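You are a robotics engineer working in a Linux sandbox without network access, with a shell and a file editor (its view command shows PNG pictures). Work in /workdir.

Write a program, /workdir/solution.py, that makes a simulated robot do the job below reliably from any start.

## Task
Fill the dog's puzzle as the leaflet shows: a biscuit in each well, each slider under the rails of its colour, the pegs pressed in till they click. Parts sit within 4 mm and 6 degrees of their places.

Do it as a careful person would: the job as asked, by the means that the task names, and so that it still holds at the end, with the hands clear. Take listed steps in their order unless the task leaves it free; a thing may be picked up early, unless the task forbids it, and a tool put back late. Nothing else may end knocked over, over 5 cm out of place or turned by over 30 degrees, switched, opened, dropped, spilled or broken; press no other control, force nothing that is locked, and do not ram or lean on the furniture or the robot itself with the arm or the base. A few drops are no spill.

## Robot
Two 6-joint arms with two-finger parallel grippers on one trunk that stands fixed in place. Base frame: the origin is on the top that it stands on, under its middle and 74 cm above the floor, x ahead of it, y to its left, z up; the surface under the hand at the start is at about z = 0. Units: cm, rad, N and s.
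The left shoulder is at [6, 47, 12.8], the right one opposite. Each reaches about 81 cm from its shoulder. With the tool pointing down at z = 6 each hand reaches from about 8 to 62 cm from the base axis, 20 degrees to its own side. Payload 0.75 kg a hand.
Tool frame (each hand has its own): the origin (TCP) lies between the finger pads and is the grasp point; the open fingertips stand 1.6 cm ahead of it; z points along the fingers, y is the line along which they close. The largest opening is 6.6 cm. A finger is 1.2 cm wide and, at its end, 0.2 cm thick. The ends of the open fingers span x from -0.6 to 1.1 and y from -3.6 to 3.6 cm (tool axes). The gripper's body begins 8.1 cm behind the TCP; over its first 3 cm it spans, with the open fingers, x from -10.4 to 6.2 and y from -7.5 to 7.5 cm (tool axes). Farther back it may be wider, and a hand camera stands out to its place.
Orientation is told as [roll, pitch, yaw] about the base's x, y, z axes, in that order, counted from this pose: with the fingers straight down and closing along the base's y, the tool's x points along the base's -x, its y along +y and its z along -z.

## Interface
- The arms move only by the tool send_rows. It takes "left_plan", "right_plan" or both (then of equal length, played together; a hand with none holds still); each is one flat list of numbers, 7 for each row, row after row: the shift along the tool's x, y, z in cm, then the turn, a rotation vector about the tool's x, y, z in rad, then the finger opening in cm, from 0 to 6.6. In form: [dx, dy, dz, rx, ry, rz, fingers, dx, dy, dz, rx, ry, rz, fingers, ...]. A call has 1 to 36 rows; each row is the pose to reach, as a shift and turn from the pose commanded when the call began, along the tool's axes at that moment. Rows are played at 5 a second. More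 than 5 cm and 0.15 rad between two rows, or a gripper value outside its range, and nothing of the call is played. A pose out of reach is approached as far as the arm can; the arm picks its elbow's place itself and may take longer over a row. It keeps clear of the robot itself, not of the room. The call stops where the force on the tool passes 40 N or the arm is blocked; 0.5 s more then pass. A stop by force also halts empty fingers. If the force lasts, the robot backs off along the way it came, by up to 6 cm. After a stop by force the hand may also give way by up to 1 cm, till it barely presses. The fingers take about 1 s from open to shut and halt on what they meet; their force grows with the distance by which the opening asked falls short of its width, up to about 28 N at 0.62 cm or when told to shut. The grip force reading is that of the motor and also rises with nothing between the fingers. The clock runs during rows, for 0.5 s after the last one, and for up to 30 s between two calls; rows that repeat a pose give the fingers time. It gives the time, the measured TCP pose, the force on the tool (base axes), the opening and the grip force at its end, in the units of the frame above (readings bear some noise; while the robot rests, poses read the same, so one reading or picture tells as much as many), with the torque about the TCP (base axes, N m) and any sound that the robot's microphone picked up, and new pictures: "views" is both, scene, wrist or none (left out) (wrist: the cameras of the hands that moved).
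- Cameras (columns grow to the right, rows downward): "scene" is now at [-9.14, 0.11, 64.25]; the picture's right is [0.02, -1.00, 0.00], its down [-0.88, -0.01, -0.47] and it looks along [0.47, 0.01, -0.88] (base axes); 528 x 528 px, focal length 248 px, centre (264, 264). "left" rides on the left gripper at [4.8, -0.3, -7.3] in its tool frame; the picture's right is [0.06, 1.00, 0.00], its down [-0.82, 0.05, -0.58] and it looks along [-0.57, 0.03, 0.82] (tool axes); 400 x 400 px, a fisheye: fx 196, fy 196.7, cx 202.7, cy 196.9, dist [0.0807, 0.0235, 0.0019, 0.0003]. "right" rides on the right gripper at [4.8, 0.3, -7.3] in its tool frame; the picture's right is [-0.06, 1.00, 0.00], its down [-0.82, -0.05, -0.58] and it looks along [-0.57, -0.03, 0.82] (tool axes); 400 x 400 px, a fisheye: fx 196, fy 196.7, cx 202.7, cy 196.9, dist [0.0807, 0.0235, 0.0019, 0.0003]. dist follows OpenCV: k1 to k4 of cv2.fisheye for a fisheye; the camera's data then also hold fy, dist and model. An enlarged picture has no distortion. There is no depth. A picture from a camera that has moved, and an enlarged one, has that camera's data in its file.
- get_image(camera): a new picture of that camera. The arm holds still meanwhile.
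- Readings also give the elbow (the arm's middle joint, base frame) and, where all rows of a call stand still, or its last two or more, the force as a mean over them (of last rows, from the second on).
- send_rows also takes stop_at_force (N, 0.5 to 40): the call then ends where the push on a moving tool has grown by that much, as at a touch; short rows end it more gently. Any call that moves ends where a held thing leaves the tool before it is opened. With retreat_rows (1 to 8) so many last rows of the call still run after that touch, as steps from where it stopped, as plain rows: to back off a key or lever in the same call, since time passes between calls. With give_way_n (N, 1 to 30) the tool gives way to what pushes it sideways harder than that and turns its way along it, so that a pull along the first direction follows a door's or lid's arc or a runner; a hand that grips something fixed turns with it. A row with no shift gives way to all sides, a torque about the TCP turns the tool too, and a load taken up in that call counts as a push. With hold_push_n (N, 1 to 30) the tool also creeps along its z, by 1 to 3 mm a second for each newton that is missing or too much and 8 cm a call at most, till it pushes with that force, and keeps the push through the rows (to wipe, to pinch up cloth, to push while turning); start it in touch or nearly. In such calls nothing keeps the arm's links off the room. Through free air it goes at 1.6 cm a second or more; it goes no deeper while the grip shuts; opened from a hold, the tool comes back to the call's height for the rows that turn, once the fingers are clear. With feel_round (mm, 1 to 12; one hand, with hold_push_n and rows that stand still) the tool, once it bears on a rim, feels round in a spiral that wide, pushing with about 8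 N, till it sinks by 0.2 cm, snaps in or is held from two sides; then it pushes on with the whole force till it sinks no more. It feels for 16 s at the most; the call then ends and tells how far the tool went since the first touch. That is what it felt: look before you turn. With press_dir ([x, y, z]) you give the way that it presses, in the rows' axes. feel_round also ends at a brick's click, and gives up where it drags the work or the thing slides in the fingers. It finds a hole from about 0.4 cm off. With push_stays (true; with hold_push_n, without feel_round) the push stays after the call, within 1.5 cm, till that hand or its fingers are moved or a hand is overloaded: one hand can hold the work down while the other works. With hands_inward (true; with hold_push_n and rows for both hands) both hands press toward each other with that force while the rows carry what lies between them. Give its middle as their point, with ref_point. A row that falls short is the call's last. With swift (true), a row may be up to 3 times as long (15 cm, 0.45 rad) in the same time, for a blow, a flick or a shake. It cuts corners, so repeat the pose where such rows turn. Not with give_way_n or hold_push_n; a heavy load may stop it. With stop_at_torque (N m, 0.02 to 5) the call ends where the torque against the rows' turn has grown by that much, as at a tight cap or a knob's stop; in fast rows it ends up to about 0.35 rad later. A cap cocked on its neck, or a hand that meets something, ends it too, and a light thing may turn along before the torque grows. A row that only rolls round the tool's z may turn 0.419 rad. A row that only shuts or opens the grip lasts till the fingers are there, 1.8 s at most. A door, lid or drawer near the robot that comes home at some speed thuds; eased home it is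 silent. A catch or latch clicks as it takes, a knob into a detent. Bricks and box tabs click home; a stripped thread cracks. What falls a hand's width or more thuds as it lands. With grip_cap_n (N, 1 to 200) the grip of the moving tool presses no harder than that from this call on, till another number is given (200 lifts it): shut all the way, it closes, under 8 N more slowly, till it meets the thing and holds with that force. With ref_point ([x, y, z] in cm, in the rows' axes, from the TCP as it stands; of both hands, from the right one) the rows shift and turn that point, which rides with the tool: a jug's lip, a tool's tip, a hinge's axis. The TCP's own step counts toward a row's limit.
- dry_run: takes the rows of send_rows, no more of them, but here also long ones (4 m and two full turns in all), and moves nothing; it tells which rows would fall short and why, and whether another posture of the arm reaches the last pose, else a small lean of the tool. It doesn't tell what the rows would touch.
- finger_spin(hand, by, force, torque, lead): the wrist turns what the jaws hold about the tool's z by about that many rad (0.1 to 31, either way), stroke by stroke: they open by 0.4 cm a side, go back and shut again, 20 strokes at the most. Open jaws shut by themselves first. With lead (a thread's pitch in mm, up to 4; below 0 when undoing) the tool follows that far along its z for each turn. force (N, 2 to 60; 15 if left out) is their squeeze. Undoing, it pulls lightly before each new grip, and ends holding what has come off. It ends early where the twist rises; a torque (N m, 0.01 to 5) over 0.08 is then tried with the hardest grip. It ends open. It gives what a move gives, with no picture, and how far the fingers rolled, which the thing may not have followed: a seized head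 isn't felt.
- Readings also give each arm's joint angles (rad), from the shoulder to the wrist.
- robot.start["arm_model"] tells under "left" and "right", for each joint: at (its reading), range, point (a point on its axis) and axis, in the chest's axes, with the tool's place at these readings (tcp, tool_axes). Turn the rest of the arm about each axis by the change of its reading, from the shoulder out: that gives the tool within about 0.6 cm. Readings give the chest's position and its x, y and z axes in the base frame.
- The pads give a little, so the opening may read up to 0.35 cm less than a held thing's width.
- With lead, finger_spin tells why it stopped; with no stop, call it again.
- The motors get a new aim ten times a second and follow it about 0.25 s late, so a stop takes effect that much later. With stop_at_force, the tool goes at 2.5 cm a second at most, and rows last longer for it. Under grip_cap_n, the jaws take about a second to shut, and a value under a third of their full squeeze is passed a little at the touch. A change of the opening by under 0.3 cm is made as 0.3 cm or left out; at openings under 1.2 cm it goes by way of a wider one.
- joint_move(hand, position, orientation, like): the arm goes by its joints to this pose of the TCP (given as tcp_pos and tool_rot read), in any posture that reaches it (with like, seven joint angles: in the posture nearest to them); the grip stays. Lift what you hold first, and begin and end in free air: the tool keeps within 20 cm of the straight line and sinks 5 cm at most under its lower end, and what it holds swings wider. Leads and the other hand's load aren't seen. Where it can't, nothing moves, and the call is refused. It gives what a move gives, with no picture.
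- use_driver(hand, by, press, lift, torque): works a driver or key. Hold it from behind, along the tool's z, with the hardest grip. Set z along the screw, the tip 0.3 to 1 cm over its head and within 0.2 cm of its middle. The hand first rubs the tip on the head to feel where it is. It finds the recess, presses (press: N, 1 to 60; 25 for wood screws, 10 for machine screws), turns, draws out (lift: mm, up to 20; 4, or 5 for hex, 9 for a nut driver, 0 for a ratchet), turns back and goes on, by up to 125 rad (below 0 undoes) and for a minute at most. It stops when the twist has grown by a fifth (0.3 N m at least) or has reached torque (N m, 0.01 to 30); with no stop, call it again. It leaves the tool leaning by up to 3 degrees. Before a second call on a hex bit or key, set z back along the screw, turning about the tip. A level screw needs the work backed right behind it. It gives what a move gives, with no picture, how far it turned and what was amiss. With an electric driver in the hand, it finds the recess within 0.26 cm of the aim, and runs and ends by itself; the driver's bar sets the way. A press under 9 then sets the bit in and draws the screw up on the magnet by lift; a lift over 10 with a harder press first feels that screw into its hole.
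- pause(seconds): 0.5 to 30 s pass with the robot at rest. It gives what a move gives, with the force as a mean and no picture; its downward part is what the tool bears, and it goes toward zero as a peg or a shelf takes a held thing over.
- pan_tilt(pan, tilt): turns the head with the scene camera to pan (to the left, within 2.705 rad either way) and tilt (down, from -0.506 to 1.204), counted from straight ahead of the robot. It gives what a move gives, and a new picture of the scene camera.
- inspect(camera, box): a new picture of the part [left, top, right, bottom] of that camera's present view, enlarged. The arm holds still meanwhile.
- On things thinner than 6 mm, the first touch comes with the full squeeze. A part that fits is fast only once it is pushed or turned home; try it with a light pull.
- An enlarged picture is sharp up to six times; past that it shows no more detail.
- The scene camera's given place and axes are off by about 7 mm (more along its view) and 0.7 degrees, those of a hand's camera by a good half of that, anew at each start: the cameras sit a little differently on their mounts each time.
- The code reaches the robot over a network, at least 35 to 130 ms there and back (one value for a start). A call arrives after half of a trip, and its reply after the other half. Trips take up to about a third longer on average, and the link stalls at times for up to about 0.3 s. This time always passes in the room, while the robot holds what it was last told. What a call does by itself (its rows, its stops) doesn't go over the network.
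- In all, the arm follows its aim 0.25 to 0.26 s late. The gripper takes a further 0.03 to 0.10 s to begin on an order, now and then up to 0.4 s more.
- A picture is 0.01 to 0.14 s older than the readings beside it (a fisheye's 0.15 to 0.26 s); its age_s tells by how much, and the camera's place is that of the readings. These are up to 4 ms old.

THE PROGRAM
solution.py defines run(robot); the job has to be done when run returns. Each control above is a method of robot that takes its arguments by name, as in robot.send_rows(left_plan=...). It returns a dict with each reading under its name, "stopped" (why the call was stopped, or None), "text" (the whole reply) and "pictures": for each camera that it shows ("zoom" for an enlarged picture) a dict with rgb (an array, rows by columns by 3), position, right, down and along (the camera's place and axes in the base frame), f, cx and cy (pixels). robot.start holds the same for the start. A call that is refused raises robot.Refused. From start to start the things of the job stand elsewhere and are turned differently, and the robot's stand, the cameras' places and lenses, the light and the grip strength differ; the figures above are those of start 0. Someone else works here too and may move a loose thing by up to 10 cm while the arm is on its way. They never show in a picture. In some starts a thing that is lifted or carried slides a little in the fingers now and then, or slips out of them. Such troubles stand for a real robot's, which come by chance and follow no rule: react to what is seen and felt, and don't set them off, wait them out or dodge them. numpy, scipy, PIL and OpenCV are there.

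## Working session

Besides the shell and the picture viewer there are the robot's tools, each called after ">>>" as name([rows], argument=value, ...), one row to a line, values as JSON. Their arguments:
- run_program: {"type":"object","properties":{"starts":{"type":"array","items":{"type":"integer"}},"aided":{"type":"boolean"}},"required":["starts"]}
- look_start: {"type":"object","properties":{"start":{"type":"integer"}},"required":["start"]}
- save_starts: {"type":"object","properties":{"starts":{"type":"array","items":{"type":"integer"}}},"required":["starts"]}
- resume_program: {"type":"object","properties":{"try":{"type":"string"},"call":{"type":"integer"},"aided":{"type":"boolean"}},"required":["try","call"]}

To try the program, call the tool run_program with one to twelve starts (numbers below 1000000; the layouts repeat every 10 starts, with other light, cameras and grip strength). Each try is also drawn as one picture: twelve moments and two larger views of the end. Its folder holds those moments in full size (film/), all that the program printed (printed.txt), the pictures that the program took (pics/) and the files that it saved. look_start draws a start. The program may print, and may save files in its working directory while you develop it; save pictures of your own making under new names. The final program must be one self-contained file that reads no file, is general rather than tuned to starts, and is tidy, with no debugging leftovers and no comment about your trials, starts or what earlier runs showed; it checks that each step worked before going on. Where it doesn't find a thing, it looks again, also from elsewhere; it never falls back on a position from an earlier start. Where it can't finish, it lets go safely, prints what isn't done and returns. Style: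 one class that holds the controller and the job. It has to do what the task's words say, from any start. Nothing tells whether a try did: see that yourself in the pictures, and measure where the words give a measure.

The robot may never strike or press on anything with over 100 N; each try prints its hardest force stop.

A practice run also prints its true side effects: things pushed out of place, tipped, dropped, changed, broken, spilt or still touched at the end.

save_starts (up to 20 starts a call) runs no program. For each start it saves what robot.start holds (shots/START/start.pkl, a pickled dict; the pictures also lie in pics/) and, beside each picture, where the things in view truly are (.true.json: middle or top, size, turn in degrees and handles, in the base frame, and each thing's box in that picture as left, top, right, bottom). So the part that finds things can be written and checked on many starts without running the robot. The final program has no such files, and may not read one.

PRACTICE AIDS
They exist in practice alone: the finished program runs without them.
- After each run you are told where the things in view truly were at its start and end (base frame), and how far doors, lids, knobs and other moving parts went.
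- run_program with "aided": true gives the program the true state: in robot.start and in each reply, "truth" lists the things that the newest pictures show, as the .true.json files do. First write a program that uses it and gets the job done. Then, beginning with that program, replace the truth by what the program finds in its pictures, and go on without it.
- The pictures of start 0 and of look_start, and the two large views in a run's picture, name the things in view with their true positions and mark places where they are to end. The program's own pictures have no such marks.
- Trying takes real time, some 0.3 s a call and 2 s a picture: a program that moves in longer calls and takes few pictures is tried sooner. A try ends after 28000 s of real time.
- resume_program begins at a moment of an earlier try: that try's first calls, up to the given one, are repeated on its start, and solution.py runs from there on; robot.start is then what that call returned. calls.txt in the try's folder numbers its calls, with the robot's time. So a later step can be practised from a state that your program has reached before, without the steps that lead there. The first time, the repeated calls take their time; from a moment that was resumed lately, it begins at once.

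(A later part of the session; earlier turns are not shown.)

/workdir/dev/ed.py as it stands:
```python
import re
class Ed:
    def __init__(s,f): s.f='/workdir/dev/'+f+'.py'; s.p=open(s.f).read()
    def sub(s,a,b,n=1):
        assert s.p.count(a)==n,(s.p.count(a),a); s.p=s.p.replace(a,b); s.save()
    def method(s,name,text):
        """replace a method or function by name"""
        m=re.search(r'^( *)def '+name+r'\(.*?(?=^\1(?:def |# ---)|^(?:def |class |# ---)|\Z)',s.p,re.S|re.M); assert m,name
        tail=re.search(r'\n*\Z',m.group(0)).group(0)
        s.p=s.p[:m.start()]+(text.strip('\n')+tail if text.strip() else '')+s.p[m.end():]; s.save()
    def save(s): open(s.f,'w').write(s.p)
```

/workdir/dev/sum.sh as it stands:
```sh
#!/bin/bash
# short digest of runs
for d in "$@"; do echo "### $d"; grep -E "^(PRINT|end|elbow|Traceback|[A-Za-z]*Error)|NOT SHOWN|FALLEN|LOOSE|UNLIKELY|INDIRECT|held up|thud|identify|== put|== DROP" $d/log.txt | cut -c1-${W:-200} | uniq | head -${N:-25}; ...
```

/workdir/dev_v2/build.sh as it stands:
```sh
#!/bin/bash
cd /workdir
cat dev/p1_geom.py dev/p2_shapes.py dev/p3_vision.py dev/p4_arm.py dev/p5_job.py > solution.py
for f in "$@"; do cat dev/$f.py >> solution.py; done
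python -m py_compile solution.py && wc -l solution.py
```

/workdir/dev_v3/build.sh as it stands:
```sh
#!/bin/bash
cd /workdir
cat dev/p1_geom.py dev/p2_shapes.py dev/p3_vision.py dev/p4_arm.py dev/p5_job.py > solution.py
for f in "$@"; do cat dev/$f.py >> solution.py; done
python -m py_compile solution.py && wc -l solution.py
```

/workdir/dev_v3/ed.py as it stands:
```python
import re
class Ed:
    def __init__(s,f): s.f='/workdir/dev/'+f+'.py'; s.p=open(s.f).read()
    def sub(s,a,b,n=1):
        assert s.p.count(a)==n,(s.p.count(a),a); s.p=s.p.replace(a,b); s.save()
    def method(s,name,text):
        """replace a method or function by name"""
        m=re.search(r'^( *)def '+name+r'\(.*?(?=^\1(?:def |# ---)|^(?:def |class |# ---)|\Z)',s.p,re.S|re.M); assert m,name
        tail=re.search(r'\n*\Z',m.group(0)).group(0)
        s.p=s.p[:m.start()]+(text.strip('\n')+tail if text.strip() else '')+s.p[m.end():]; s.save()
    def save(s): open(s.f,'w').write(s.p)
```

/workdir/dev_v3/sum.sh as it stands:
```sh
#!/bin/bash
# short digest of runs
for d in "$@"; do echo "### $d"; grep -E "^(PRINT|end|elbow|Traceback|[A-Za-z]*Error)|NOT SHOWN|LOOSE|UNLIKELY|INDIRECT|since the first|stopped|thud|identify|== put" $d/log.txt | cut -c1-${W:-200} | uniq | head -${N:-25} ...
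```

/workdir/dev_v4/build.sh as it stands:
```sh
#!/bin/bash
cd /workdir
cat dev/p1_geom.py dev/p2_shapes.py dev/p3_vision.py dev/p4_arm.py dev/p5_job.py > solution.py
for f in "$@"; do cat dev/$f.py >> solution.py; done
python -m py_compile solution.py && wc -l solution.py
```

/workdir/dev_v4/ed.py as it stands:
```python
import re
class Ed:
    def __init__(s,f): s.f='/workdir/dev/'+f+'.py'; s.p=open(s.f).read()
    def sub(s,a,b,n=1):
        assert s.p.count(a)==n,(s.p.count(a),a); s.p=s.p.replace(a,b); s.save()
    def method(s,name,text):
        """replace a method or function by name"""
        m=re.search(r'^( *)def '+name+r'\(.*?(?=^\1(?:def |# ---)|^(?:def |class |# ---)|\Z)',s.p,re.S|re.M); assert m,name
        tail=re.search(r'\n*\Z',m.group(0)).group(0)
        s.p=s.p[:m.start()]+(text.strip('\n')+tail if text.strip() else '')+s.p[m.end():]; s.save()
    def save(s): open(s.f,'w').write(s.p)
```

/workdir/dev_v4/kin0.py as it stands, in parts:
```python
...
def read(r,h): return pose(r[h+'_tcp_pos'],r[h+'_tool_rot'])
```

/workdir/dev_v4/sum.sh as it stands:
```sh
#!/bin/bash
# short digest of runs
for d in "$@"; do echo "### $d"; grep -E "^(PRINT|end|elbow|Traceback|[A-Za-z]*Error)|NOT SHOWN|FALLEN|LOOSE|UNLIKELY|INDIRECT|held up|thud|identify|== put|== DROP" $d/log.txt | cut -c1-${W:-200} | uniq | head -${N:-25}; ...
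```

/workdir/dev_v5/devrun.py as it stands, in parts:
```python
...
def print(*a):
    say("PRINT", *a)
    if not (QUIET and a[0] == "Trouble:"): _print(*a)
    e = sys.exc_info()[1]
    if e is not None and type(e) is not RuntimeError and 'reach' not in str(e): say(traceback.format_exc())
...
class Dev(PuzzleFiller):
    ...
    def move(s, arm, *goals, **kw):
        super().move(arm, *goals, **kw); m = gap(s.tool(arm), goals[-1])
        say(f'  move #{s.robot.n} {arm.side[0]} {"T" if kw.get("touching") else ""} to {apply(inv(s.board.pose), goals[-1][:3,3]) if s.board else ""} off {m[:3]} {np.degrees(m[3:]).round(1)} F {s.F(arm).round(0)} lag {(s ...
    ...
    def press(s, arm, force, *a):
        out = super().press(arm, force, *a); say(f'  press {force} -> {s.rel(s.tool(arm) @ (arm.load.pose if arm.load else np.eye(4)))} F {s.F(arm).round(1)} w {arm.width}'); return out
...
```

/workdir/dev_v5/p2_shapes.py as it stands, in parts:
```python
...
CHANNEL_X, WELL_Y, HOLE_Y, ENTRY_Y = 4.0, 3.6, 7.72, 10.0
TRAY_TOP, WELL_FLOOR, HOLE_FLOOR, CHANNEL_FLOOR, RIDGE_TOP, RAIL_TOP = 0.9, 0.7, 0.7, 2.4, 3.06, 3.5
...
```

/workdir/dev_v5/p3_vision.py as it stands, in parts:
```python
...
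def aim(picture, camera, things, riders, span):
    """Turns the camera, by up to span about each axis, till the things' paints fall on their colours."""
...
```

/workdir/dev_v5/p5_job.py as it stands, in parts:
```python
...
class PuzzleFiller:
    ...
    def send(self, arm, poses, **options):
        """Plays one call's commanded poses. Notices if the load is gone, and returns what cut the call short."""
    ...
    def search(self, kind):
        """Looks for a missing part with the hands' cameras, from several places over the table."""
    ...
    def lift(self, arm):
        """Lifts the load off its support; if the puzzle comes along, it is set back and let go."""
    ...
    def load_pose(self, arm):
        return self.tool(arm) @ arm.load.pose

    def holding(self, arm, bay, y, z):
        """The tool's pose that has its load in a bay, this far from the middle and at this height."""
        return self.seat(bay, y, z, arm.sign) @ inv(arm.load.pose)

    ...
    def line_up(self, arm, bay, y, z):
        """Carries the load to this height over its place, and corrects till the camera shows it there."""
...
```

```bash
cd /workdir; python dev/xins.py '027_*' | cut -c1-150 | head -50; for r in 102 107; do echo "#### $r"; n=$(grep -n "PRINT Trouble" runs/027_start$r/log.txt | head -1 | cut -d: -f1); sed -n "$((n-24)),${n}p" runs/027_start$r/log.txt | cut -c1-230; done
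```

```text
('peg', 'r', -1, -1) 12 [9 1 2 0] mean [-0.    0.04  2.04] sd [0.04 0.02 0.12]
('peg', 'r', -1, 1) 13 [3 1 8 1] mean [0.04 0.06 2.22] sd [0.07 0.1  0.2 ]
('peg', 'r', 1, -1) 12 [10  1  1  0] mean [0.03 0.03 1.97] sd [0.04 0.03 0.12]
('peg', 'r', 1, 1) 14 [4 4 4 2] mean [0.04 0.1  2.21] sd [0.04 0.16 0.31]
('slider', 'l', -1, -1) 12 [11  1  0  0] mean [-0.02  0.01  2.52] sd [0.04 0.06 0.11]
('slider', 'l', -1, 1) 12 [12  0  0  0] mean [-0.01 -0.01  2.54] sd [0.03 0.04 0.06]
('slider', 'l', 1, -1) 12 [10  2  0  0] mean [ 0.01 -0.06  2.55] sd [0.05 0.12 0.16]
('slider', 'l', 1, 1) 12 [9 3 0 0] mean [-0.03 -0.06  2.62] sd [0.03 0.07 0.18]
('peg', 'r', -1, 1, 2) [0.01 0.11 2.27] 027_start100 254
('peg', 'r', 1, 1, 2) [0.09 0.42 2.54] 027_start101 242
('peg', 'r', -1, 1, 2) [0.08 0.04 2.38] 027_start101 272
('peg', 'r', 1, 1, 3) [0.   0.27 2.52] 027_start102 239
('peg', 'r', 1, 1, 3) [0.08 0.05 2.47] 027_start102 249
('peg', 'r', -1, 1, 2) [0.01 0.09 2.33] 027_start102 294
('peg', 'r', 1, -1, 1) [-0.02  0.05  2.23] 027_start102 321
('peg', 'r', -1, -1, 1) [0.05 0.03 2.19] 027_start102 348
('peg', 'r', -1, 1, 2) [0.   0.07 2.22] 027_start103 260
('peg', 'r', 1, 1, 1) [0.11 0.26 2.4 ] 027_start104 244
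('peg', 'r', 1, 1, 2) [0.06 0.26 2.55] 027_start105 236
('peg', 'r', 1, -1, 2) [0.03 0.05 2.21] 027_start105 286
('peg', 'r', 1, 1, 1) [-0.01 -0.05  2.27] 027_start106 231
('peg', 'r', -1, 1, 2) [0.03 0.01 2.17] 027_start106 257
('peg', 'r', 1, 1, 1) [0.06 0.19 2.39] 027_start107 238
('peg', 'r', -1, 1, 3) [0.24 0.34 2.49] 027_start107 266
('peg', 'r', -1, 1, 2) [0.12 0.1  2.56] 027_start107 277
('peg', 'r', -1, -1, 2) [0.04 0.08 2.3 ] 027_start107 333
('peg', 'r', 1, 1, 1) [ 0.03 -0.1   2.09] 027_start108 236
('peg', 'r', 1, 1, 2) [-0.01  0.17  2.33] 027_start109 247
('peg', 'r', -1, 1, 2) [0.01 0.04 2.25] 027_start109 275
('peg', 'r', 1, 1, 2) [0.1  0.11 2.31] 027_start1213 258
('peg', 'r', -1, 1, 2) [0.01 0.01 2.2 ] 027_start1213 287
('peg', 'r', -1, -1, 2) [0.02 0.06 2.23] 027_start1213 337
('peg', 'r', -1, 1, 1) [0.02 0.08 2.2 ] 027_start1319 257
#### 102
  move #295 r T to [4.04 8.09 9.3 ] off [-0.02  0.04  0.08] [-0.   0.1 -0. ] F [ 1.  2. -3.] lag [ -0. -32.  -8.  -1.  -3.   3.] load [4.04 8.   3.91] w 2.55
  move #296 r  to [ 4.01  7.86 12.68] off [ 0.14 -0.05  0.08] [ 0.2 -0.2 -0.1] F [ 5. 11.  2.] lag [ -2. -27. -19.   2.   8.   4.] load [4.17 7.71 7.28] w 2.55
look 64 #297 right corr [ 0.03 -0.01 -0.01] [-0.1  0.1  0. ] all 0.86/206 brd 0.86 | load 0.87 w=2.55 hand [1.01 0.03 5.2 ] 10.6 at [4.14 8.09 7.45] yaw -0.1 lean [ 0.5 -3.3]
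  move #298 r  to [4.   7.76 8.3 ] off [0.04 0.02 0.12] [-0.  -0.1  0.1] F [-4. -9. -2.] lag [ 5. -7. -9. -1. -1.  6.] load [4.05 7.75 3.12] w 2.55
look 65 #299 right corr [-0.04  0.03  0.09] [ 0.3 -0.  -0. ] all 0.89/203 brd 0.89 | load 0.56 w=2.55 hand [1.27 0.02 5.05] 13.2 at [4.02 7.51 3.31] yaw 0.1 lean [-0.2  2.4]
  settle 6 left [-0.03  0.07  0.05] [ 2.  -0.8  0. ]
  move #306 r T to [4.   7.8  7.05] off [0.05 0.01 0.62] [ 0.4 -0.3 -0.4] F [4. 7. 4.] lag [ -0. -25.  -1.   5.  -7.  -9.] load [4.08 7.77 2.47] w 2.55
  press 6 -> [4.04 7.76 2.44] yaw -0.4 lean [-0.2 -0.5] F [-3.9 -8.9  8.5] w 2.55
  #308 t=442.7 send_rows {'the right tool went since the first touch': [0.03, 0.01, -0.38]}
  command #309 moved [-0.05  0.02  0.19] in 0.9s F [-2. -6. -3.]
  move #310 r T to [4.   7.85 9.04] off [-0.    0.08 -0.04] [0.  0.1 0.1] F [-0. -1. -4.] lag [  1. -34.  -9.  -1.  -2.   7.] load [3.98 7.84 3.79] w 2.55
  move #311 r  to [ 4.    7.8  12.41] off [-0.03  0.06  0.1 ] [ 0.1 -0.  -0.1] F [4. 9. 0.] lag [ -3. -32.   3.   1.  -6.  -3.] load [3.97 7.79 7.31] w 2.55
  LOOSE FIT [-0.67  0.03 -0.37] [-0.3 -8.6  0.1]
look 66 #312 right corr [ 0.02 -0.03 -0.1 ] [-0.1  0.1  0. ] all 0.91/211 brd 0.91 | load 0.82 w=2.55 hand [0.68 0.03 4.83] 5.0 at [3.97 8.27 7.55] yaw -0.0 lean [ 0.1 -8.1]
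  move #313 r  to [4.   7.98 7.87] off [-0.18  0.11  0.38] [ 0.6 -0.1 -0.1] F [ -5. -10.  -2.] lag [  2.   1. -37.  -2.  17.   1.] load [3.81 7.86 3.38] w 2.55
  settle 6 left [-0.03  0.08  0.29] [-0.  0. -0.]
look 67 #320 right corr [-0.04 -0.07 -0.02] [ 0.   0.1 -0.2] all 0.83/230 brd 0.82 | load 0.55 w=2.55 hand [0.72 0.03 4.78] 5.3 at [4.   7.52 2.74] yaw -0.2 lean [0.1 0.2]
  settle 6 left [0.1  0.26 0.72] [ 1.  -0.5  0.1]
  move #327 r T to [4.   8.   6.67] off [ 0.01 -0.06  0.06] [-0.1  0.1 -0.1] F [4. 8. 4.] lag [ -0. -27.  -1.   0.  -6.  -3.] load [4.01 7.65 1.91] w 2.55
  press 8 -> [3.96 7.55 1.28] yaw -0.1 lean [0.3 0.7] F [0.7 2.  7.4] w 2.55
  #329 t=466.6 send_rows {'heard': 'snap'}
  press 14 -> [3.97 7.48 0.68] yaw -0.2 lean [0.3 1. ] F [ 4.4 11.2 16.8] w 2.55
  press 0 -> [3.98 7.48 0.69] yaw -0.2 lean [0.3 1. ] F [ 2.4  5.7 12.6] w 2.55
  grip [3.7] -> 3.74 0.1
PRINT Trouble: the right arm can't reach [30.7  7.2  9.2]
#### 107
  settle 5 left [-0.03 -0.04 -0.09] [-0.  -0.1  0.1]
  move #301 r T to [-4.02  7.81  7.11] off [0.21 0.27 0.64] [ 0.8 -0.4 -0.2] F [ 1.  2. 12.] lag [-0. -3.  6.  2. -5. -7.] load [-3.76  8.06  2.49] w 2.56
  press 6 -> [-3.75  8.09  2.49] yaw -0.2 lean [-0.4 -0.9] F [-1.7 -4.1 10.3] w 2.56
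  #303 t=445.8 send_rows {'the right tool went since the first touch': [0.02, -0.48, -0.34]}
  command #304 moved [-0.01  0.01  0.  ] in 0.8s F [-1. -1. -1.]
  move #305 r T to [-3.79  7.65  9.01] off [-0.05 -0.1  -0.33] [-0.4  0.   0.1] F [ 0. -1. -2.] lag [ -2. -34. -14.   1.   2.   1.] load [-3.85  7.47  3.42] w 2.53
  move #306 r  to [-4.02  7.81 12.46] off [-0.08 -0.17 -0.45] [-0.2  0.1  0.2] F [-2. -8. -2.] lag [  1.  -2. -33.  -1.  15.   6.] load [-4.09  7.53  6.75] w 2.53
  LOOSE FIT [-0.8   0.06 -0.2 ] [ -0.7 -10.6   0.3]
look 70 #307 right corr [-0.06  0.02 -0.01] [-0.  -0.3  0. ] all 0.90/275 brd 0.91 | load 0.84 w=2.53 hand [0.5  0.06 4.99] 3.0 at [-4.1   8.5   7.06] yaw 0.3 lean [ -0.6 -12.3]
  move #308 r  to [-4.    7.96  8.01] off [ 0.1  -0.08  0.04] [-0.1  0.1 -0.4] F [ -3. -11.  -1.] lag [  3.  -3. -21.  -2.   6.  -1.] load [-3.91  7.63  3.04] w 2.53
look 71 #309 right corr [ 0.02 -0.01  0.03] [0.4 0.1 0.1] all 0.86/296 brd 0.84 | load 0.83 w=2.53 hand [0.51 0.05 4.98] 3.0 at [-3.9   7.65  3.07] yaw -0.3 lean [ 0.2 -0.2]
  settle 2 left [-0.   -0.07 -0.03] [-0.4  0.  -0.4]
  move #312 r T to [-4.    7.97  6.85] off [0.09 0.06 0.71] [ 0.5 -0.3 -0.1] F [4. 8. 0.] lag [  2. -30.  -3.  -0.  -3.  -0.] load [-3.88  7.82  2.56] w 2.53
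  press 6 -> [-3.89  7.73  2.29] yaw -0.1 lean [-0.2 -0.1] F [ -3.7 -11.    5.2] w 2.53
  #314 t=462.1 send_rows {'stopped': 'stopped in row 3 (right hand): it sank and bears again, or is held from two sides; the commanded pose is now the measured one', 'the right tool went since the first touch': [-0.11, -0.05, -1.0
  command #315 moved [-0.02 -0.01  0.04] in 0.8s F [ -4. -11.  -8.]
  press 8 -> [-4.04  7.65  1.22] yaw 0.0 lean [0.1 0.2] F [-1.  -2.3 11.4] w 2.53
  press 14 -> [-4.03  7.65  1.21] yaw 0.0 lean [-0.   0.3] F [-0.5  0.1 16. ] w 2.53
  press 19 -> [-4.01  7.64  1.15] yaw 0.0 lean [-0.   0.5] F [-2.8 -6.9 16.1] w 2.53
  press 24 -> [-4.01  7.64  1.1 ] yaw 0.0 lean [-0.   0.5] F [-0.2  3.  21.5] w 2.53
  #320 t=471.0 send_rows {'heard': 'snap'}
  press 28 -> [-4.01  7.56  0.69] yaw 0.2 lean [-0.2  0.8] F [ 0.4  3.  25.6] w 2.53
  press 0 -> [-4.06  7.57  0.68] yaw 0.2 lean [-0.2  0.8] F [ 0.9  3.  11.2] w 2.53
  grip [3.7] -> 3.74 0.1
PRINT Trouble: the right arm can't reach [21.5  9.8  9.4]
```

```bash
cd /workdir; cat > /tmp/e1.py <<'EOF'
import sys; sys.path.insert(0,'/workdir/dev')
from ed import Ed
e=Ed('p5_job')
e.method('insert','''
    def lower(self, arm, bay, y, heights):
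        """Lines the load up at the first height, and lowers it in steps, each of which makes up for the last one's miss."""
        self.line_up(arm, bay, y, heights[0])
        for z in heights[1:]:
            self.move(arm, self.holding(arm, bay, y, z), stride=0.4)

    def insert(self, arm, bay, y, rim):
        """Lowers the load into the opening in a rim of this height, feeling round if it bears on that rim."""
        for _ in range(3):
            self.lower(arm, bay, y, rim + np.array([1.7, 1.0, 0.35]))
            self.move(arm, self.holding(arm, bay, y, rim - 0.55), stride=0.3, touching=True)
            if self.load_pose(arm)[2, 3] > rim - 0.35:
                self.press(arm, 6)
            if self.load_pose(arm)[2, 3] > rim - 0.35:
                self.send(arm, [arm.aim] * 3, hold_push_n=8, feel_round=4, press_dir=(-arm.aim[2, :3]).tolist())
            if self.load_pose(arm)[2, 3] < rim - 0.35:
                return
            self.lift(arm)
        raise RuntimeError(f"the {arm.load.kind} doesn't go in")
''')
e.method('place_biscuit','''
    def place_biscuit(self, arm, bay):
        """Lowers the biscuit till it all but rests on the well's floor."""
        self.lift(arm)
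        self.lower(arm, bay, WELL_Y, WELL_FLOOR + np.array([4.0, 3.1, 2.2, 1.3, 0.5]))
''')
EOF
python /tmp/e1.py; dev/build.sh devrun; cat > dev/xins2.py <<'EOF'
import glob,re,sys,numpy as np
np.set_printoptions(precision=2,suppress=True,linewidth=200)
V=lambda s:np.array(s.split(),float)
R=[]
for f in sorted(sum((glob.glob(f'runs/{a}/log.txt') for a in sys.argv[1:]),[])):
    L=open(f).read().split('\n'); kind=None
    for i,l in enumerate(L):
        if l.startswith('== pick'): kind=l.split()[2]
        m=re.search(r'move #\d+ (.) T to \[([^\]]*)\] off \[([^\]]*)\].* load \[([^\]]*)\]',l)
        if not m or kind=='biscuit': continue
        p=[re.search(r'move #\d+ .  to .* load \[([^\]]*)\]',L[i-k]) for k in (1,2)]
        if not all(p): continue
        load=V(m.group(4))
        stage=0 if 'press 6' not in L[i+1] else 1 if 'first touch' not in L[i+2] else 2 if ' T to' not in L[i+4] else 3
        y=7.72 if kind=='peg' else 10
        o=np.array([4*np.sign(load[0]),y*np.sign(load[1]),0])
        R.append((kind,m.group(1),int(np.sign(load[0])),int(np.sign(load[1])),stage,np.r_[V(p[1].group(1))-o,V(p[0].group(1))-o,load-o],f.split('/')[1],i+1))
for key in sorted({r[:4] for r in R}):
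    g=[r for r in R if r[:4]==key]; a=np.array([r[5] for r in g])
    print(key,len(g),np.bincount([r[4] for r in g],minlength=4),'\n   mean',a.mean(0),'\n   sd  ',a.std(0))
for r in R:
    if r[4]>1: print(r)
EOF
```

```text
1630 solution.py
```

>>> run_program(starts=[110,111,112,113,114,115,116,117,118,119])

```text
start 110: the program ran to its end; ended at 549 s after 380 calls; force stops 0; side effects: none; picture: runs/028_start110/film.png
truly, at the start (base frame, cm): dog puzzle board middle [20.5, -0.9, 1.7], turned -84.0 degrees; bone biscuit middle [19.9, -19.9, 1.6], turned 1.0 degrees; red slider middle [20.0, 21.9, 2.4], turned -90.0 degrees; bone biscuit middle [19.6, -24.8, 1.6], turned -9.0 degrees; yellow slider middle [20.0, 31.5, 2.4], turned -90.0 degrees; bone biscuit middle [19.2, -29.7, 1.6], turned 1.0 degrees; blue slider middle [29.0, 21.9, 2.4], turned -90.0 degrees; bone biscuit middle [18.9, -34.6, 1.6], turned -9.0 degrees; green slider middle [29.0, 31.5, 2.4], turned -90.0 degrees; locking peg middle [27.4, -23.7, 3.5], turned -94.0 degrees; locking peg middle [26.9, -31.7, 3.5], turned -94.0 degrees; locking peg middle [33.9, -24.2, 3.5], turned -94.0 degrees; locking peg middle [33.4, -32.2, 3.5], turned -94.0 degrees; biscuit board middle [26.2, -27.7, 1.1], turned -94.0 degrees; leaflet middle [49.4, -38.9, 13.3], turned -89.0 degrees; slider board middle [24.5, 26.7, 0.5], turned -90.0 degrees
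truly, at the end (base frame, cm): dog puzzle board middle [20.4, -0.5, 1.7], turned -84.0 degrees; red slider middle [23.9, 3.6, 3.9], turned -84.0 degrees; yellow slider middle [24.7, -3.6, 3.9], turned -84.0 degrees; blue slider middle [16.1, 2.7, 3.9], turned -84.0 degrees; green slider middle [16.8, -4.5, 3.9], turned -84.0 degrees; locking peg middle [23.5, 7.6, 3.3], turned -47.0 degrees; locking peg middle [25.2, -7.7, 3.3], turned -34.0 degrees; locking peg middle [15.6, 6.8, 3.3], turned -94.0 degrees; locking peg middle [17.3, -8.6, 3.4], turned -84.0 degrees; leaflet middle [49.4, -38.9, 13.3], turned -89.0 degrees; biscuit board middle [26.2, -27.7, 1.1], turned -94.0 degrees; slider board middle [24.5, 26.7, 0.5], turned -90.0 degrees
The puzzle is filled.

start 111: the program ran to its end; ended at 546 s after 380 calls; force stops 0; side effects: none; picture: runs/028_start111/film.png
truly, at the start (base frame, cm): dog puzzle board middle [20.7, 0.8, 1.7], turned -85.0 degrees; bone biscuit middle [19.1, -19.6, 1.6], turned 5.0 degrees; red slider middle [20.0, 21.9, 2.4], turned -90.0 degrees; bone biscuit middle [19.1, -24.5, 1.6], turned -5.0 degrees; yellow slider middle [20.0, 31.5, 2.4], turned -90.0 degrees; bone biscuit middle [19.1, -29.4, 1.6], turned 5.0 degrees; blue slider middle [29.0, 21.9, 2.4], turned -90.0 degrees; bone biscuit middle [19.2, -34.3, 1.6], turned -5.0 degrees; green slider middle [29.0, 31.5, 2.4], turned -90.0 degrees; locking peg middle [26.9, -22.9, 3.5], turned -90.0 degrees; locking peg middle [27.0, -30.9, 3.5], turned -90.0 degrees; locking peg middle [33.4, -22.8, 3.5], turned -90.0 degrees; locking peg middle [33.5, -30.8, 3.5], turned -90.0 degrees; biscuit board middle [25.9, -26.9, 1.1], turned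 -90.0 degrees; leaflet middle [51.1, -39.6, 13.3], turned -93.0 degrees; slider board middle [24.5, 26.7, 0.5], turned -90.0 degrees
truly, at the end (base frame, cm): dog puzzle board middle [20.6, 1.6, 1.7], turned -85.0 degrees; red slider middle [24.2, 5.6, 3.9], turned -85.0 degrees; yellow slider middle [24.9, -1.6, 3.9], turned -85.0 degrees; blue slider middle [16.4, 4.9, 3.9], turned -85.0 degrees; green slider middle [16.9, -2.3, 3.9], turned -85.0 degrees; locking peg middle [23.9, 9.7, 3.3], turned -53.0 degrees; locking peg middle [25.3, -5.7, 3.3], turned -31.0 degrees; locking peg middle [16.0, 8.9, 3.3], turned -35.0 degrees; locking peg middle [17.4, -6.4, 3.3], turned -26.0 degrees; leaflet middle [51.1, -39.6, 13.3], turned -93.0 degrees; biscuit board middle [25.7, -27.0, 1.1], turned -90.0 degrees; slider board middle [24.5, 26.7, 0.5], turned -90.0 degrees
The puzzle is filled.

start 112: the program ran to its end; ended at 557 s after 372 calls; force stops 0; side effects: none; picture: runs/028_start112/film.png
truly, at the start (base frame, cm): dog puzzle board middle [25.5, 0.5, 1.7], turned -96.0 degrees; bone biscuit middle [20.1, -19.9, 1.6], turned -2.0 degrees; red slider middle [20.0, 21.9, 2.4], turned -90.0 degrees; bone biscuit middle [19.5, -24.7, 1.6], turned -12.0 degrees; yellow slider middle [20.0, 31.5, 2.4], turned -90.0 degrees; bone biscuit middle [19.0, -29.6, 1.6], turned -2.0 degrees; blue slider middle [29.0, 21.9, 2.4], turned -90.0 degrees; bone biscuit middle [18.4, -34.5, 1.6], turned -12.0 degrees; green slider middle [29.0, 31.5, 2.4], turned -90.0 degrees; locking peg middle [27.5, -24.0, 3.5], turned -97.0 degrees; locking peg middle [26.5, -32.0, 3.5], turned -97.0 degrees; locking peg middle [33.9, -24.8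, 3.5], turned -97.0 degrees; locking peg middle [33.0, -32.7, 3.5], turned -97.0 degrees; slider board middle [24.5, 26.7, 0.5], turned -90.0 degrees; biscuit board middle [26.0, -27.9, 1.1], turned -97.0 degrees; leaflet middle [52.8, -39.2, 13.3], turned -88.0 degrees
truly, at the end (base frame, cm): dog puzzle board middle [25.3, 1.2, 1.7], turned -96.0 degrees; red slider middle [29.7, 4.4, 3.9], turned -96.0 degrees; yellow slider middle [28.9, -2.8, 3.9], turned -96.0 degrees; blue slider middle [21.8, 5.2, 3.9], turned -96.0 degrees; green slider middle [21.0, -2.0, 3.9], turned -96.0 degrees; locking peg middle [30.1, 8.5, 3.3], turned -60.0 degrees; locking peg middle [28.5, -6.9, 3.3], turned -47.0 degrees; locking peg middle [22.1, 9.3, 3.3], turned -49.0 degrees; locking peg middle [20.6, -6.1, 3.4], turned -39.0 degrees; biscuit board middle [26.0, -27.9, 1.1], turned -97.0 degrees; leaflet middle [52.8, -39.2, 13.3], turned -88.0 degrees; slider board middle [24.5, 26.7, 0.5], turned -90.0 degrees
The puzzle is filled.

start 113: the program ran to its end; ended at 581 s after 468 calls; force stops 0; side effects: none; picture: runs/028_start113/film.png
truly, at the start (base frame, cm): dog puzzle board middle [15.8, -1.0, 1.7], turned -88.0 degrees; bone biscuit middle [15.6, -20.2, 1.6], turned 5.0 degrees; red slider middle [15.0, 21.9, 2.4], turned -90.0 degrees; bone biscuit middle [15.6, -25.1, 1.6], turned -5.0 degrees; yellow slider middle [15.0, 31.5, 2.4], turned -90.0 degrees; bone biscuit middle [15.6, -30.0, 1.6], turned 5.0 degrees; blue slider middle [24.0, 21.9, 2.4], turned -90.0 degrees; bone biscuit middle [15.7, -34.9, 1.6], turned -5.0 degrees; green slider middle [24.0, 31.5, 2.4], turned -90.0 degrees; locking peg middle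 [23.4, -23.4, 3.5], turned -90.0 degrees; locking peg middle [23.4, -31.4, 3.5], turned -90.0 degrees; locking peg middle [29.9, -23.4, 3.5], turned -90.0 degrees; locking peg middle [29.9, -31.4, 3.5], turned -90.0 degrees; leaflet middle [45.2, -37.5, 13.3], turned -90.0 degrees; biscuit board middle [22.4, -27.4, 1.1], turned -90.0 degrees; slider board middle [19.5, 26.7, 0.5], turned -90.0 degrees
truly, at the end (base frame, cm): dog puzzle board middle [15.7, -0.3, 1.7], turned -88.0 degrees; red slider middle [19.6, 3.5, 3.9], turned -88.0 degrees; yellow slider middle [19.8, -3.7, 3.9], turned 92.0 degrees; blue slider middle [11.7, 3.2, 3.9], turned -88.0 degrees; green slider middle [11.9, -4.0, 3.9], turned -88.0 degrees; locking peg middle [19.5, 7.6, 3.3], turned -52.0 degrees; locking peg middle [19.9, -7.9, 3.3], turned -39.0 degrees; locking peg middle [11.5, 7.3, 3.3], turned -73.0 degrees; locking peg middle [12.0, -8.1, 3.3], turned -89.0 degrees; leaflet middle [45.2, -37.5, 13.3], turned -90.0 degrees; biscuit board middle [22.3, -27.6, 1.1], turned -90.0 degrees; slider board middle [19.5, 26.7, 0.5], turned -90.0 degrees
The puzzle is filled.

start 114: the program ran to its end; ended at 534 s after 363 calls; force stops 0; side effects: none; picture: runs/028_start114/film.png
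truly, at the start (base frame, cm): dog puzzle board middle [25.3, -0.1, 1.7], turned -95.0 degrees; bone biscuit middle [21.3, -20.1, 1.6], turned -1.0 degrees; red slider middle [20.0, 21.9, 2.4], turned -90.0 degrees; bone biscuit middle [20.7, -25.0, 1.6], turned -11.0 degrees; yellow slider middle [20.0, 31.5, 2.4], turned -90.0 degrees; bone biscuit middle [20.2, -29.9, 1.6], turned -1.0 degrees; blue slider middle [29.0, 21.9, 2.4], turned -90.0 degrees; bone biscuit middle [19.7, -34.7, 1.6], turned -11.0 degrees; green slider middle [29.0, 31.5, 2.4], turned -90.0 degrees; locking peg middle [28.7, -24.2, 3.5], turned -96.0 degrees; locking peg middle [27.8, -32.2, 3.5], turned -96.0 degrees; locking peg middle [35.1, -24.9, 3.5], turned -96.0 degrees; locking peg middle [34.3, -32.9, 3.5], turned -96.0 degrees; leaflet middle [52.9, -39.1, 13.3], turned -97.0 degrees; biscuit board middle [27.2, -28.1, 1.1], turned -96.0 degrees; slider board middle [24.5, 26.7, 0.5], turned -90.0 degrees
truly, at the end (base frame, cm): dog puzzle board middle [25.3, 0.2, 1.7], turned -95.0 degrees; red slider middle [29.6, 3.4, 3.9], turned -95.0 degrees; yellow slider middle [29.0, -3.7, 3.9], turned -95.0 degrees; blue slider middle [21.7, 4.1, 3.9], turned -95.0 degrees; green slider middle [21.1, -3.1, 3.9], turned -95.0 degrees; locking peg middle [29.9, 7.5, 3.3], turned -57.0 degrees; locking peg middle [28.7, -7.9, 3.4], turned -45.0 degrees; locking peg middle [22.0, 8.2, 3.3], turned -48.0 degrees; locking peg middle [20.7, -7.2, 3.3], turned -38.0 degrees; biscuit board middle [27.2, -28.1, 1.1], turned -96.0 degrees; leaflet middle [52.9, -39.1, 13.3], turned -97.0 degrees; slider board middle [24.5, 26.7, 0.5], turned -90.0 degrees
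The puzzle is filled.

start 115: the program ran to its end; ended at 564 s after 391 calls; force stops 0; side effects: none; picture: runs/028_start115/film.png
truly, at the start (base frame, cm): dog puzzle board middle [20.0, 0.3, 1.7], turned -88.0 degrees; bone biscuit middle [21.0, -20.2, 1.6], turned 0.0 degrees; red slider middle [18.4, 23.1, 2.4], turned -97.0 degrees; bone biscuit middle [20.6, -25.1, 1.6], turned -10.0 degrees; yellow slider middle [19.6, 32.6, 2.4], turned -97.0 degrees; bone biscuit middle [20.2, -30.0, 1.6], turned 0.0 degrees; blue slider middle [27.3, 22.0, 2.4], turned -97.0 degrees; bone biscuit middle [19.8, -34.9, 1.6], turned -10.0 degrees; green slider middle [28.5, 31.5, 2.4], turned -97.0 degrees; locking peg middle [28.5, -24.2, 3.5], turned -95.0 degrees; locking peg middle [27.9, -32.1, 3.5], turned -95.0 degrees; locking peg middle [35.0, -24.7, 3.5], turned -95.0 degrees; locking peg middle [34.3, -32.7, 3.5], turned -95.0 degrees; biscuit board middle [27.2, -28.1, 1.1], turned -95.0 degrees; slider board middle [23.5, 27.3, 0.5], turned -97.0 degrees; leaflet middle [55.4, -39.1, 13.3], turned -87.0 degrees
truly, at the end (base frame, cm): dog puzzle board middle [19.9, 0.5, 1.7], turned -88.0 degrees; red slider middle [23.7, 4.2, 3.9], turned -88.0 degrees; yellow slider middle [24.0, -3.0, 3.9], turned -88.0 degrees; blue slider middle [15.7, 4.0, 3.9], turned -88.0 degrees; green slider middle [16.0, -3.2, 3.9], turned -88.0 degrees; locking peg middle [23.6, 8.3, 3.3], turned -49.0 degrees; locking peg middle [24.1, -7.1, 3.4], turned -36.0 degrees; locking peg middle [15.6, 8.1, 3.3], turned -40.0 degrees; locking peg middle [16.1, -7.3, 3.3], turned -30.0 degrees; biscuit board middle [27.2, -28.1, 1.1], turned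 -95.0 degrees; slider board middle [23.5, 27.3, 0.5], turned -97.0 degrees; leaflet middle [55.4, -39.1, 13.3], turned -87.0 degrees
The puzzle is filled.

start 116: the program ran to its end; ended at 541 s after 363 calls; force stops 0; side effects: none; picture: runs/028_start116/film.png
truly, at the start (base frame, cm): dog puzzle board middle [20.2, -0.2, 1.7], turned -81.0 degrees; bone biscuit middle [20.9, -20.0, 1.6], turned -3.0 degrees; red slider middle [20.0, 21.9, 2.4], turned -90.0 degrees; bone biscuit middle [20.3, -24.9, 1.6], turned -13.0 degrees; yellow slider middle [20.0, 31.5, 2.4], turned -90.0 degrees; bone biscuit middle [19.6, -29.7, 1.6], turned -3.0 degrees; blue slider middle [29.0, 21.9, 2.4], turned -90.0 degrees; bone biscuit middle [18.9, -34.6, 1.6], turned -13.0 degrees; green slider middle [29.0, 31.5, 2.4], turned -90.0 degrees; locking peg middle [28.2, -24.4, 3.5], turned -98.0 degrees; locking peg middle [27.1, -32.3, 3.5], turned -98.0 degrees; locking peg middle [34.7, -25.2, 3.5], turned -98.0 degrees; locking peg middle [33.6, -33.2, 3.5], turned -98.0 degrees; leaflet middle [55.8, -39.5, 13.3], turned -88.0 degrees; biscuit board middle [26.7, -28.2, 1.1], turned -98.0 degrees; slider board middle [24.5, 26.7, 0.5], turned -90.0 degrees
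truly, at the end (base frame, cm): dog puzzle board middle [20.1, 0.2, 1.7], turned -81.0 degrees; red slider middle [23.4, 4.4, 3.9], turned -81.0 degrees; yellow slider middle [24.6, -2.7, 3.9], turned -81.0 degrees; blue slider middle [15.6, 3.1, 3.9], turned -81.0 degrees; green slider middle [16.8, -4.0, 3.9], turned -81.0 degrees; locking peg middle [22.8, 8.4, 3.3], turned -45.0 degrees; locking peg middle [25.3, -6.8, 3.4], turned -33.0 degrees; locking peg middle [15.0, 7.1, 3.3], turned -35.0 degrees; locking peg middle [17.4, -8.1, 3.3], turned -25.0 degrees; biscuit board middle [26.6, -28.2, 1.1], turned -98.0 degrees; slider board middle [24.5, 26.7, 0.5], turned -90.0 degrees; leaflet middle [55.8, -39.5, 13.3], turned -88.0 degrees
The puzzle is filled.

start 117: the program ran to its end; ended at 528 s after 363 calls; force stops 0; side effects: none; picture: runs/028_start117/film.png
truly, at the start (base frame, cm): dog puzzle board middle [25.2, 1.7, 1.7], turned -90.0 degrees; bone biscuit middle [20.7, -18.9, 1.6], turned 0.0 degrees; red slider middle [20.0, 21.9, 2.4], turned -90.0 degrees; bone biscuit middle [20.3, -23.7, 1.6], turned -10.0 degrees; yellow slider middle [20.0, 31.5, 2.4], turned -90.0 degrees; bone biscuit middle [19.8, -28.6, 1.6], turned 0.0 degrees; blue slider middle [29.0, 21.9, 2.4], turned -90.0 degrees; bone biscuit middle [19.4, -33.5, 1.6], turned -10.0 degrees; green slider middle [29.0, 31.5, 2.4], turned -90.0 degrees; locking peg middle [28.2, -22.8, 3.5], turned -95.0 degrees; locking peg middle [27.4, -30.8, 3.5], turned -95.0 degrees; locking peg middle [34.6, -23.4, 3.5], turned -95.0 degrees; locking peg middle [33.9, -31.4, 3.5], turned -95.0 degrees; slider board middle [24.5, 26.7, 0.5], turned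 -90.0 degrees; biscuit board middle [26.8, -26.7, 1.1], turned -95.0 degrees; leaflet middle [51.4, -39.6, 13.3], turned -93.0 degrees
truly, at the end (base frame, cm): dog puzzle board middle [24.9, 2.4, 1.7], turned -90.0 degrees; red slider middle [28.8, 6.0, 3.9], turned -90.0 degrees; yellow slider middle [28.8, -1.2, 3.9], turned -90.0 degrees; blue slider middle [20.9, 6.0, 3.9], turned -90.0 degrees; green slider middle [20.8, -1.2, 3.9], turned -90.0 degrees; locking peg middle [28.8, 10.1, 3.3], turned -53.0 degrees; locking peg middle [28.8, -5.3, 3.3], turned -44.0 degrees; locking peg middle [20.9, 10.2, 3.3], turned -46.0 degrees; locking peg middle [20.8, -5.3, 3.3], turned -64.0 degrees; leaflet middle [51.4, -39.6, 13.3], turned -93.0 degrees; biscuit board middle [26.8, -26.8, 1.1], turned -95.0 degrees; slider board middle [24.5, 26.7, 0.5], turned -90.0 degrees
The puzzle is filled.

start 118: the program ran to its end; ended at 541 s after 373 calls; force stops 0; side effects: none; picture: runs/028_start118/film.png
truly, at the start (base frame, cm): dog puzzle board middle [21.5, 0.3, 1.7], turned -96.0 degrees; bone biscuit middle [18.5, -20.5, 1.6], turned 8.0 degrees; red slider middle [19.1, 22.9, 2.4], turned -94.0 degrees; bone biscuit middle [18.7, -25.4, 1.6], turned -2.0 degrees; yellow slider middle [19.8, 32.4, 2.4], turned -94.0 degrees; bone biscuit middle [18.9, -30.3, 1.6], turned 8.0 degrees; blue slider middle [28.1, 22.2, 2.4], turned -94.0 degrees; bone biscuit middle [19.1, -35.2, 1.6], turned -2.0 degrees; green slider middle [28.8, 31.8, 2.4], turned -94.0 degrees; locking peg middle [26.4, -23.4, 3.5], turned -87.0 degrees; locking peg middle [26.8, -31.4, 3.5], turned -87.0 degrees; locking peg middle [32.9, -23.2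, 3.5], turned -87.0 degrees; locking peg middle [33.3, -31.1, 3.5], turned -87.0 degrees; biscuit board middle [25.6, -27.5, 1.1], turned -87.0 degrees; leaflet middle [51.8, -37.9, 13.3], turned -84.0 degrees; slider board middle [23.9, 27.3, 0.5], turned -94.0 degrees
truly, at the end (base frame, cm): dog puzzle board middle [21.4, 0.6, 1.7], turned -96.0 degrees; red slider middle [25.8, 3.8, 3.9], turned -96.0 degrees; yellow slider middle [25.0, -3.3, 3.9], turned -96.0 degrees; blue slider middle [17.9, 4.6, 3.9], turned -96.0 degrees; green slider middle [17.1, -2.6, 3.9], turned -96.0 degrees; locking peg middle [26.2, 7.9, 3.3], turned -51.0 degrees; locking peg middle [24.7, -7.4, 3.3], turned -40.0 degrees; locking peg middle [18.2, 8.7, 3.3], turned -43.0 degrees; locking peg middle [16.7, -6.6, 3.3], turned -61.0 degrees; leaflet middle [51.8, -37.9, 13.3], turned -84.0 degrees; biscuit board middle [25.6, -27.5, 1.1], turned -87.0 degrees; slider board middle [23.9, 27.3, 0.5], turned -94.0 degrees
The puzzle is filled.

start 119: the program ran to its end; ended at 555 s after 389 calls; force stops 0; side effects: none; picture: runs/028_start119/film.png
truly, at the start (base frame, cm): dog puzzle board middle [22.7, -5.4, 1.7], turned -94.0 degrees; bone biscuit middle [19.9, -24.9, 1.6], turned 5.0 degrees; red slider middle [20.0, 16.9, 2.4], turned -90.0 degrees; bone biscuit middle [19.9, -29.8, 1.6], turned -5.0 degrees; yellow slider middle [20.0, 26.5, 2.4], turned -90.0 degrees; bone biscuit middle [19.9, -34.7, 1.6], turned 5.0 degrees; blue slider middle [29.0, 16.9, 2.4], turned -90.0 degrees; bone biscuit middle [19.9, -39.6, 1.6], turned -5.0 degrees; green slider middle [29.0, 26.5, 2.4], turned -90.0 degrees; locking peg middle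 [27.7, -28.2, 3.5], turned -90.0 degrees; locking peg middle [27.7, -36.2, 3.5], turned -90.0 degrees; locking peg middle [34.2, -28.2, 3.5], turned -90.0 degrees; locking peg middle [34.2, -36.2, 3.5], turned -90.0 degrees; leaflet middle [53.4, -42.6, 13.3], turned -93.0 degrees; biscuit board middle [26.7, -32.2, 1.1], turned -90.0 degrees; slider board middle [24.5, 21.7, 0.5], turned -90.0 degrees
truly, at the end (base frame, cm): dog puzzle board middle [22.6, -4.8, 1.7], turned -95.0 degrees; red slider middle [26.8, -1.6, 3.9], turned -95.0 degrees; yellow slider middle [26.2, -8.8, 3.9], turned 85.0 degrees; blue slider middle [18.9, -0.9, 3.9], turned -95.0 degrees; green slider middle [18.2, -8.1, 3.9], turned -95.0 degrees; locking peg middle [27.1, 2.5, 3.3], turned -44.0 degrees; locking peg middle [25.9, -12.9, 3.4], turned -33.0 degrees; locking peg middle [19.2, 3.2, 3.3], turned -39.0 degrees; locking peg middle [17.9, -12.2, 3.3], turned -25.0 degrees; biscuit board middle [26.7, -32.2, 1.1], turned -90.0 degrees; leaflet middle [53.4, -42.6, 13.3], turned -93.0 degrees; slider board middle [24.5, 21.7, 0.5], turned -90.0 degrees
The puzzle is filled.
```

```bash
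cd /workdir; python dev/xins2.py '028_*' | cut -c1-200; N=8 W=160 dev/sum.sh runs/028_*
```

```text
('peg', 'r', -1, -1) 10 [7 2 1 0] 
   mean [ 0.02 -0.01  3.38  0.04 -0.03  2.73  0.01  0.06  2.06] 
   sd   [0.07 0.07 0.1  0.06 0.05 0.07 0.05 0.05 0.13]
('peg', 'r', -1, 1) 10 [3 1 6 0] 
   mean [0.   0.03 3.45 0.   0.01 2.78 0.01 0.05 2.15] 
   sd   [0.06 0.13 0.25 0.06 0.1  0.24 0.05 0.07 0.12]
('peg', 'r', 1, -1) 10 [8 1 1 0] 
   mean [ 0.03 -0.03  3.38  0.03  0.02  2.72  0.04  0.04  1.98] 
   sd   [0.05 0.08 0.12 0.08 0.06 0.11 0.03 0.03 0.12]
('peg', 'r', 1, 1) 10 [2 1 7 0] 
   mean [0.01 0.06 3.28 0.01 0.03 2.69 0.04 0.11 2.24] 
   sd   [0.04 0.08 0.3  0.04 0.09 0.21 0.05 0.12 0.19]
('slider', 'l', -1, -1) 10 [9 1 0 0] 
   mean [ 0.01 -0.04  4.06  0.02  0.01  3.39  0.   -0.01  2.55] 
   sd   [0.07 0.1  0.17 0.1  0.08 0.18 0.03 0.08 0.12]
('slider', 'l', -1, 1) 10 [10  0  0  0] 
   mean [ 0.    0.01  4.07 -0.01  0.    3.4  -0.01 -0.    2.51] 
   sd   [0.05 0.05 0.05 0.04 0.04 0.06 0.03 0.07 0.03]
('slider', 'l', 1, -1) 10 [8 2 0 0] 
   mean [-0.02 -0.03  4.01 -0.01  0.    3.32  0.   -0.01  2.53] 
   sd   [0.09 0.07 0.25 0.07 0.08 0.24 0.04 0.05 0.15]
('slider', 'l', 1, 1) 10 [10  0  0  0] 
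   mean [-0.02  0.01  4.06 -0.03  0.01  3.38 -0.    0.02  2.54] 
   sd   [0.06 0.09 0.12 0.03 0.05 0.09 0.03 0.08 0.04]
('peg', 'r', 1, 1, 2, array([ 0.04,  0.  ,  3.29,  0.03, -0.04,  2.81,  0.11,  0.17,  2.37]), '028_start110', 246)
('peg', 'r', -1, 1, 2, array([0.01, 0.03, 3.55, 0.05, 0.11, 2.94, 0.05, 0.09, 2.23]), '028_start110', 276)
('peg', 'r', 1, -1, 2, array([ 0.03, -0.08,  3.36, -0.01, -0.01,  2.73,  0.1 ,  0.07,  2.26]), '028_start110', 303)
('peg', 'r', -1, -1, 2, array([-0.02,  0.06,  3.44,  0.07, -0.03,  2.79,  0.09,  0.19,  2.33]), '028_start110', 332)
('peg', 'r', 1, 1, 2, array([-0.06,  0.  ,  3.05,  0.05,  0.24,  3.04,  0.04,  0.37,  2.43]), '028_start112', 242)
('peg', 'r', -1, 1, 2, array([-0.09, -0.03,  3.03, -0.04,  0.08,  2.87, -0.07,  0.08,  2.26]), '028_start112', 271)
('peg', 'r', 1, 1, 2, array([0.02, 0.07, 3.14, 0.  , 0.  , 2.59, 0.01, 0.14, 2.34]), '028_start113', 260)
('peg', 'r', 1, 1, 2, array([0.04, 0.02, 3.29, 0.05, 0.08, 2.76, 0.06, 0.08, 2.28]), '028_start114', 243)
('peg', 'r', -1, 1, 2, array([ 0.06,  0.04,  3.38, -0.04,  0.04,  2.62, -0.05,  0.1 ,  2.25]), '028_start114', 271)
('peg', 'r', 1, 1, 2, array([0.05, 0.25, 3.51, 0.  , 0.12, 2.82, 0.05, 0.2 , 2.37]), '028_start115', 252)
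('peg', 'r', -1, 1, 2, array([ 0.05,  0.27,  3.63,  0.04,  0.21,  3.28, -0.01,  0.03,  2.24]), '028_start115', 283)
('peg', 'r', -1, 1, 2, array([-0.05, -0.13,  3.41,  0.05,  0.  ,  2.96,  0.13,  0.19,  2.31]), '028_start117', 274)
('peg', 'r', 1, 1, 2, array([0.05, 0.11, 3.39, 0.04, 0.03, 2.74, 0.08, 0.12, 2.4 ]), '028_start118', 245)
('peg', 'r', 1, 1, 2, array([-0.01, -0.07,  3.34,  0.04,  0.06,  2.71,  0.07,  0.07,  2.17]), '028_start119', 246)
('peg', 'r', -1, 1, 2, array([ 0.06, -0.1 ,  3.21,  0.03, -0.04,  2.56,  0.01,  0.03,  2.16]), '028_start119', 276)
### runs/028_start110
  UNLIKELY slider
PRINT The puzzle is filled.
elbow max y 51.6
end 380 calls 90 pictures 549.0 s; real 775 cpu 34
snaps 4 wall 61.75
### runs/028_start111
  UNLIKELY slider
PRINT The puzzle is filled.
elbow max y 51.69
end 380 calls 90 pictures 545.3 s; real 795 cpu 34
snaps 4 wall 61.25
### runs/028_start112
  UNLIKELY slider
PRINT The puzzle is filled.
elbow max y 51.2
end 372 calls 90 pictures 556.8 s; real 779 cpu 35
snaps 4 wall 60.25
### runs/028_start113
  LOOSE FIT [-0.39  0.01  0.32] [ 0.2 -4.3  0.9]
  UNLIKELY slider
PRINT Trouble: the slider isn't where it was
PRINT The puzzle is filled.
elbow max y 55.19
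end 468 calls 96 pictures 580.7 s; real 848 cpu 42
snaps 4 wall 61.25
### runs/028_start114
PRINT The puzzle is filled.
elbow max y 52.02
end 363 calls 90 pictures 533.9 s; real 757 cpu 33
snaps 4 wall 61.5
### runs/028_start115
PRINT Trouble: the biscuit isn't where it was
PRINT The puzzle is filled.
elbow max y 53.2
end 391 calls 95 pictures 563.3 s; real 838 cpu 45
snaps 4 wall 60.75
### runs/028_start116
  UNLIKELY slider
PRINT The puzzle is filled.
elbow max y 51.4
end 363 calls 90 pictures 540.7 s; real 778 cpu 34
snaps 4 wall 61.75
### runs/028_start117
  UNLIKELY slider
PRINT The puzzle is filled.
elbow max y 51.79
end 363 calls 90 pictures 527.4 s; real 775 cpu 35
snaps 4 wall 62.25
### runs/028_start118
PRINT The puzzle is filled.
elbow max y 51.8
end 373 calls 90 pictures 540.8 s; real 815 cpu 34
snaps 4 wall 61.75
### runs/028_start119
PRINT Trouble: the peg doesn't sit right
PRINT The puzzle is filled.
elbow max y 48.5
end 389 calls 96 pictures 554.7 s; real 823 cpu 34
snaps 4 wall 56.25
```

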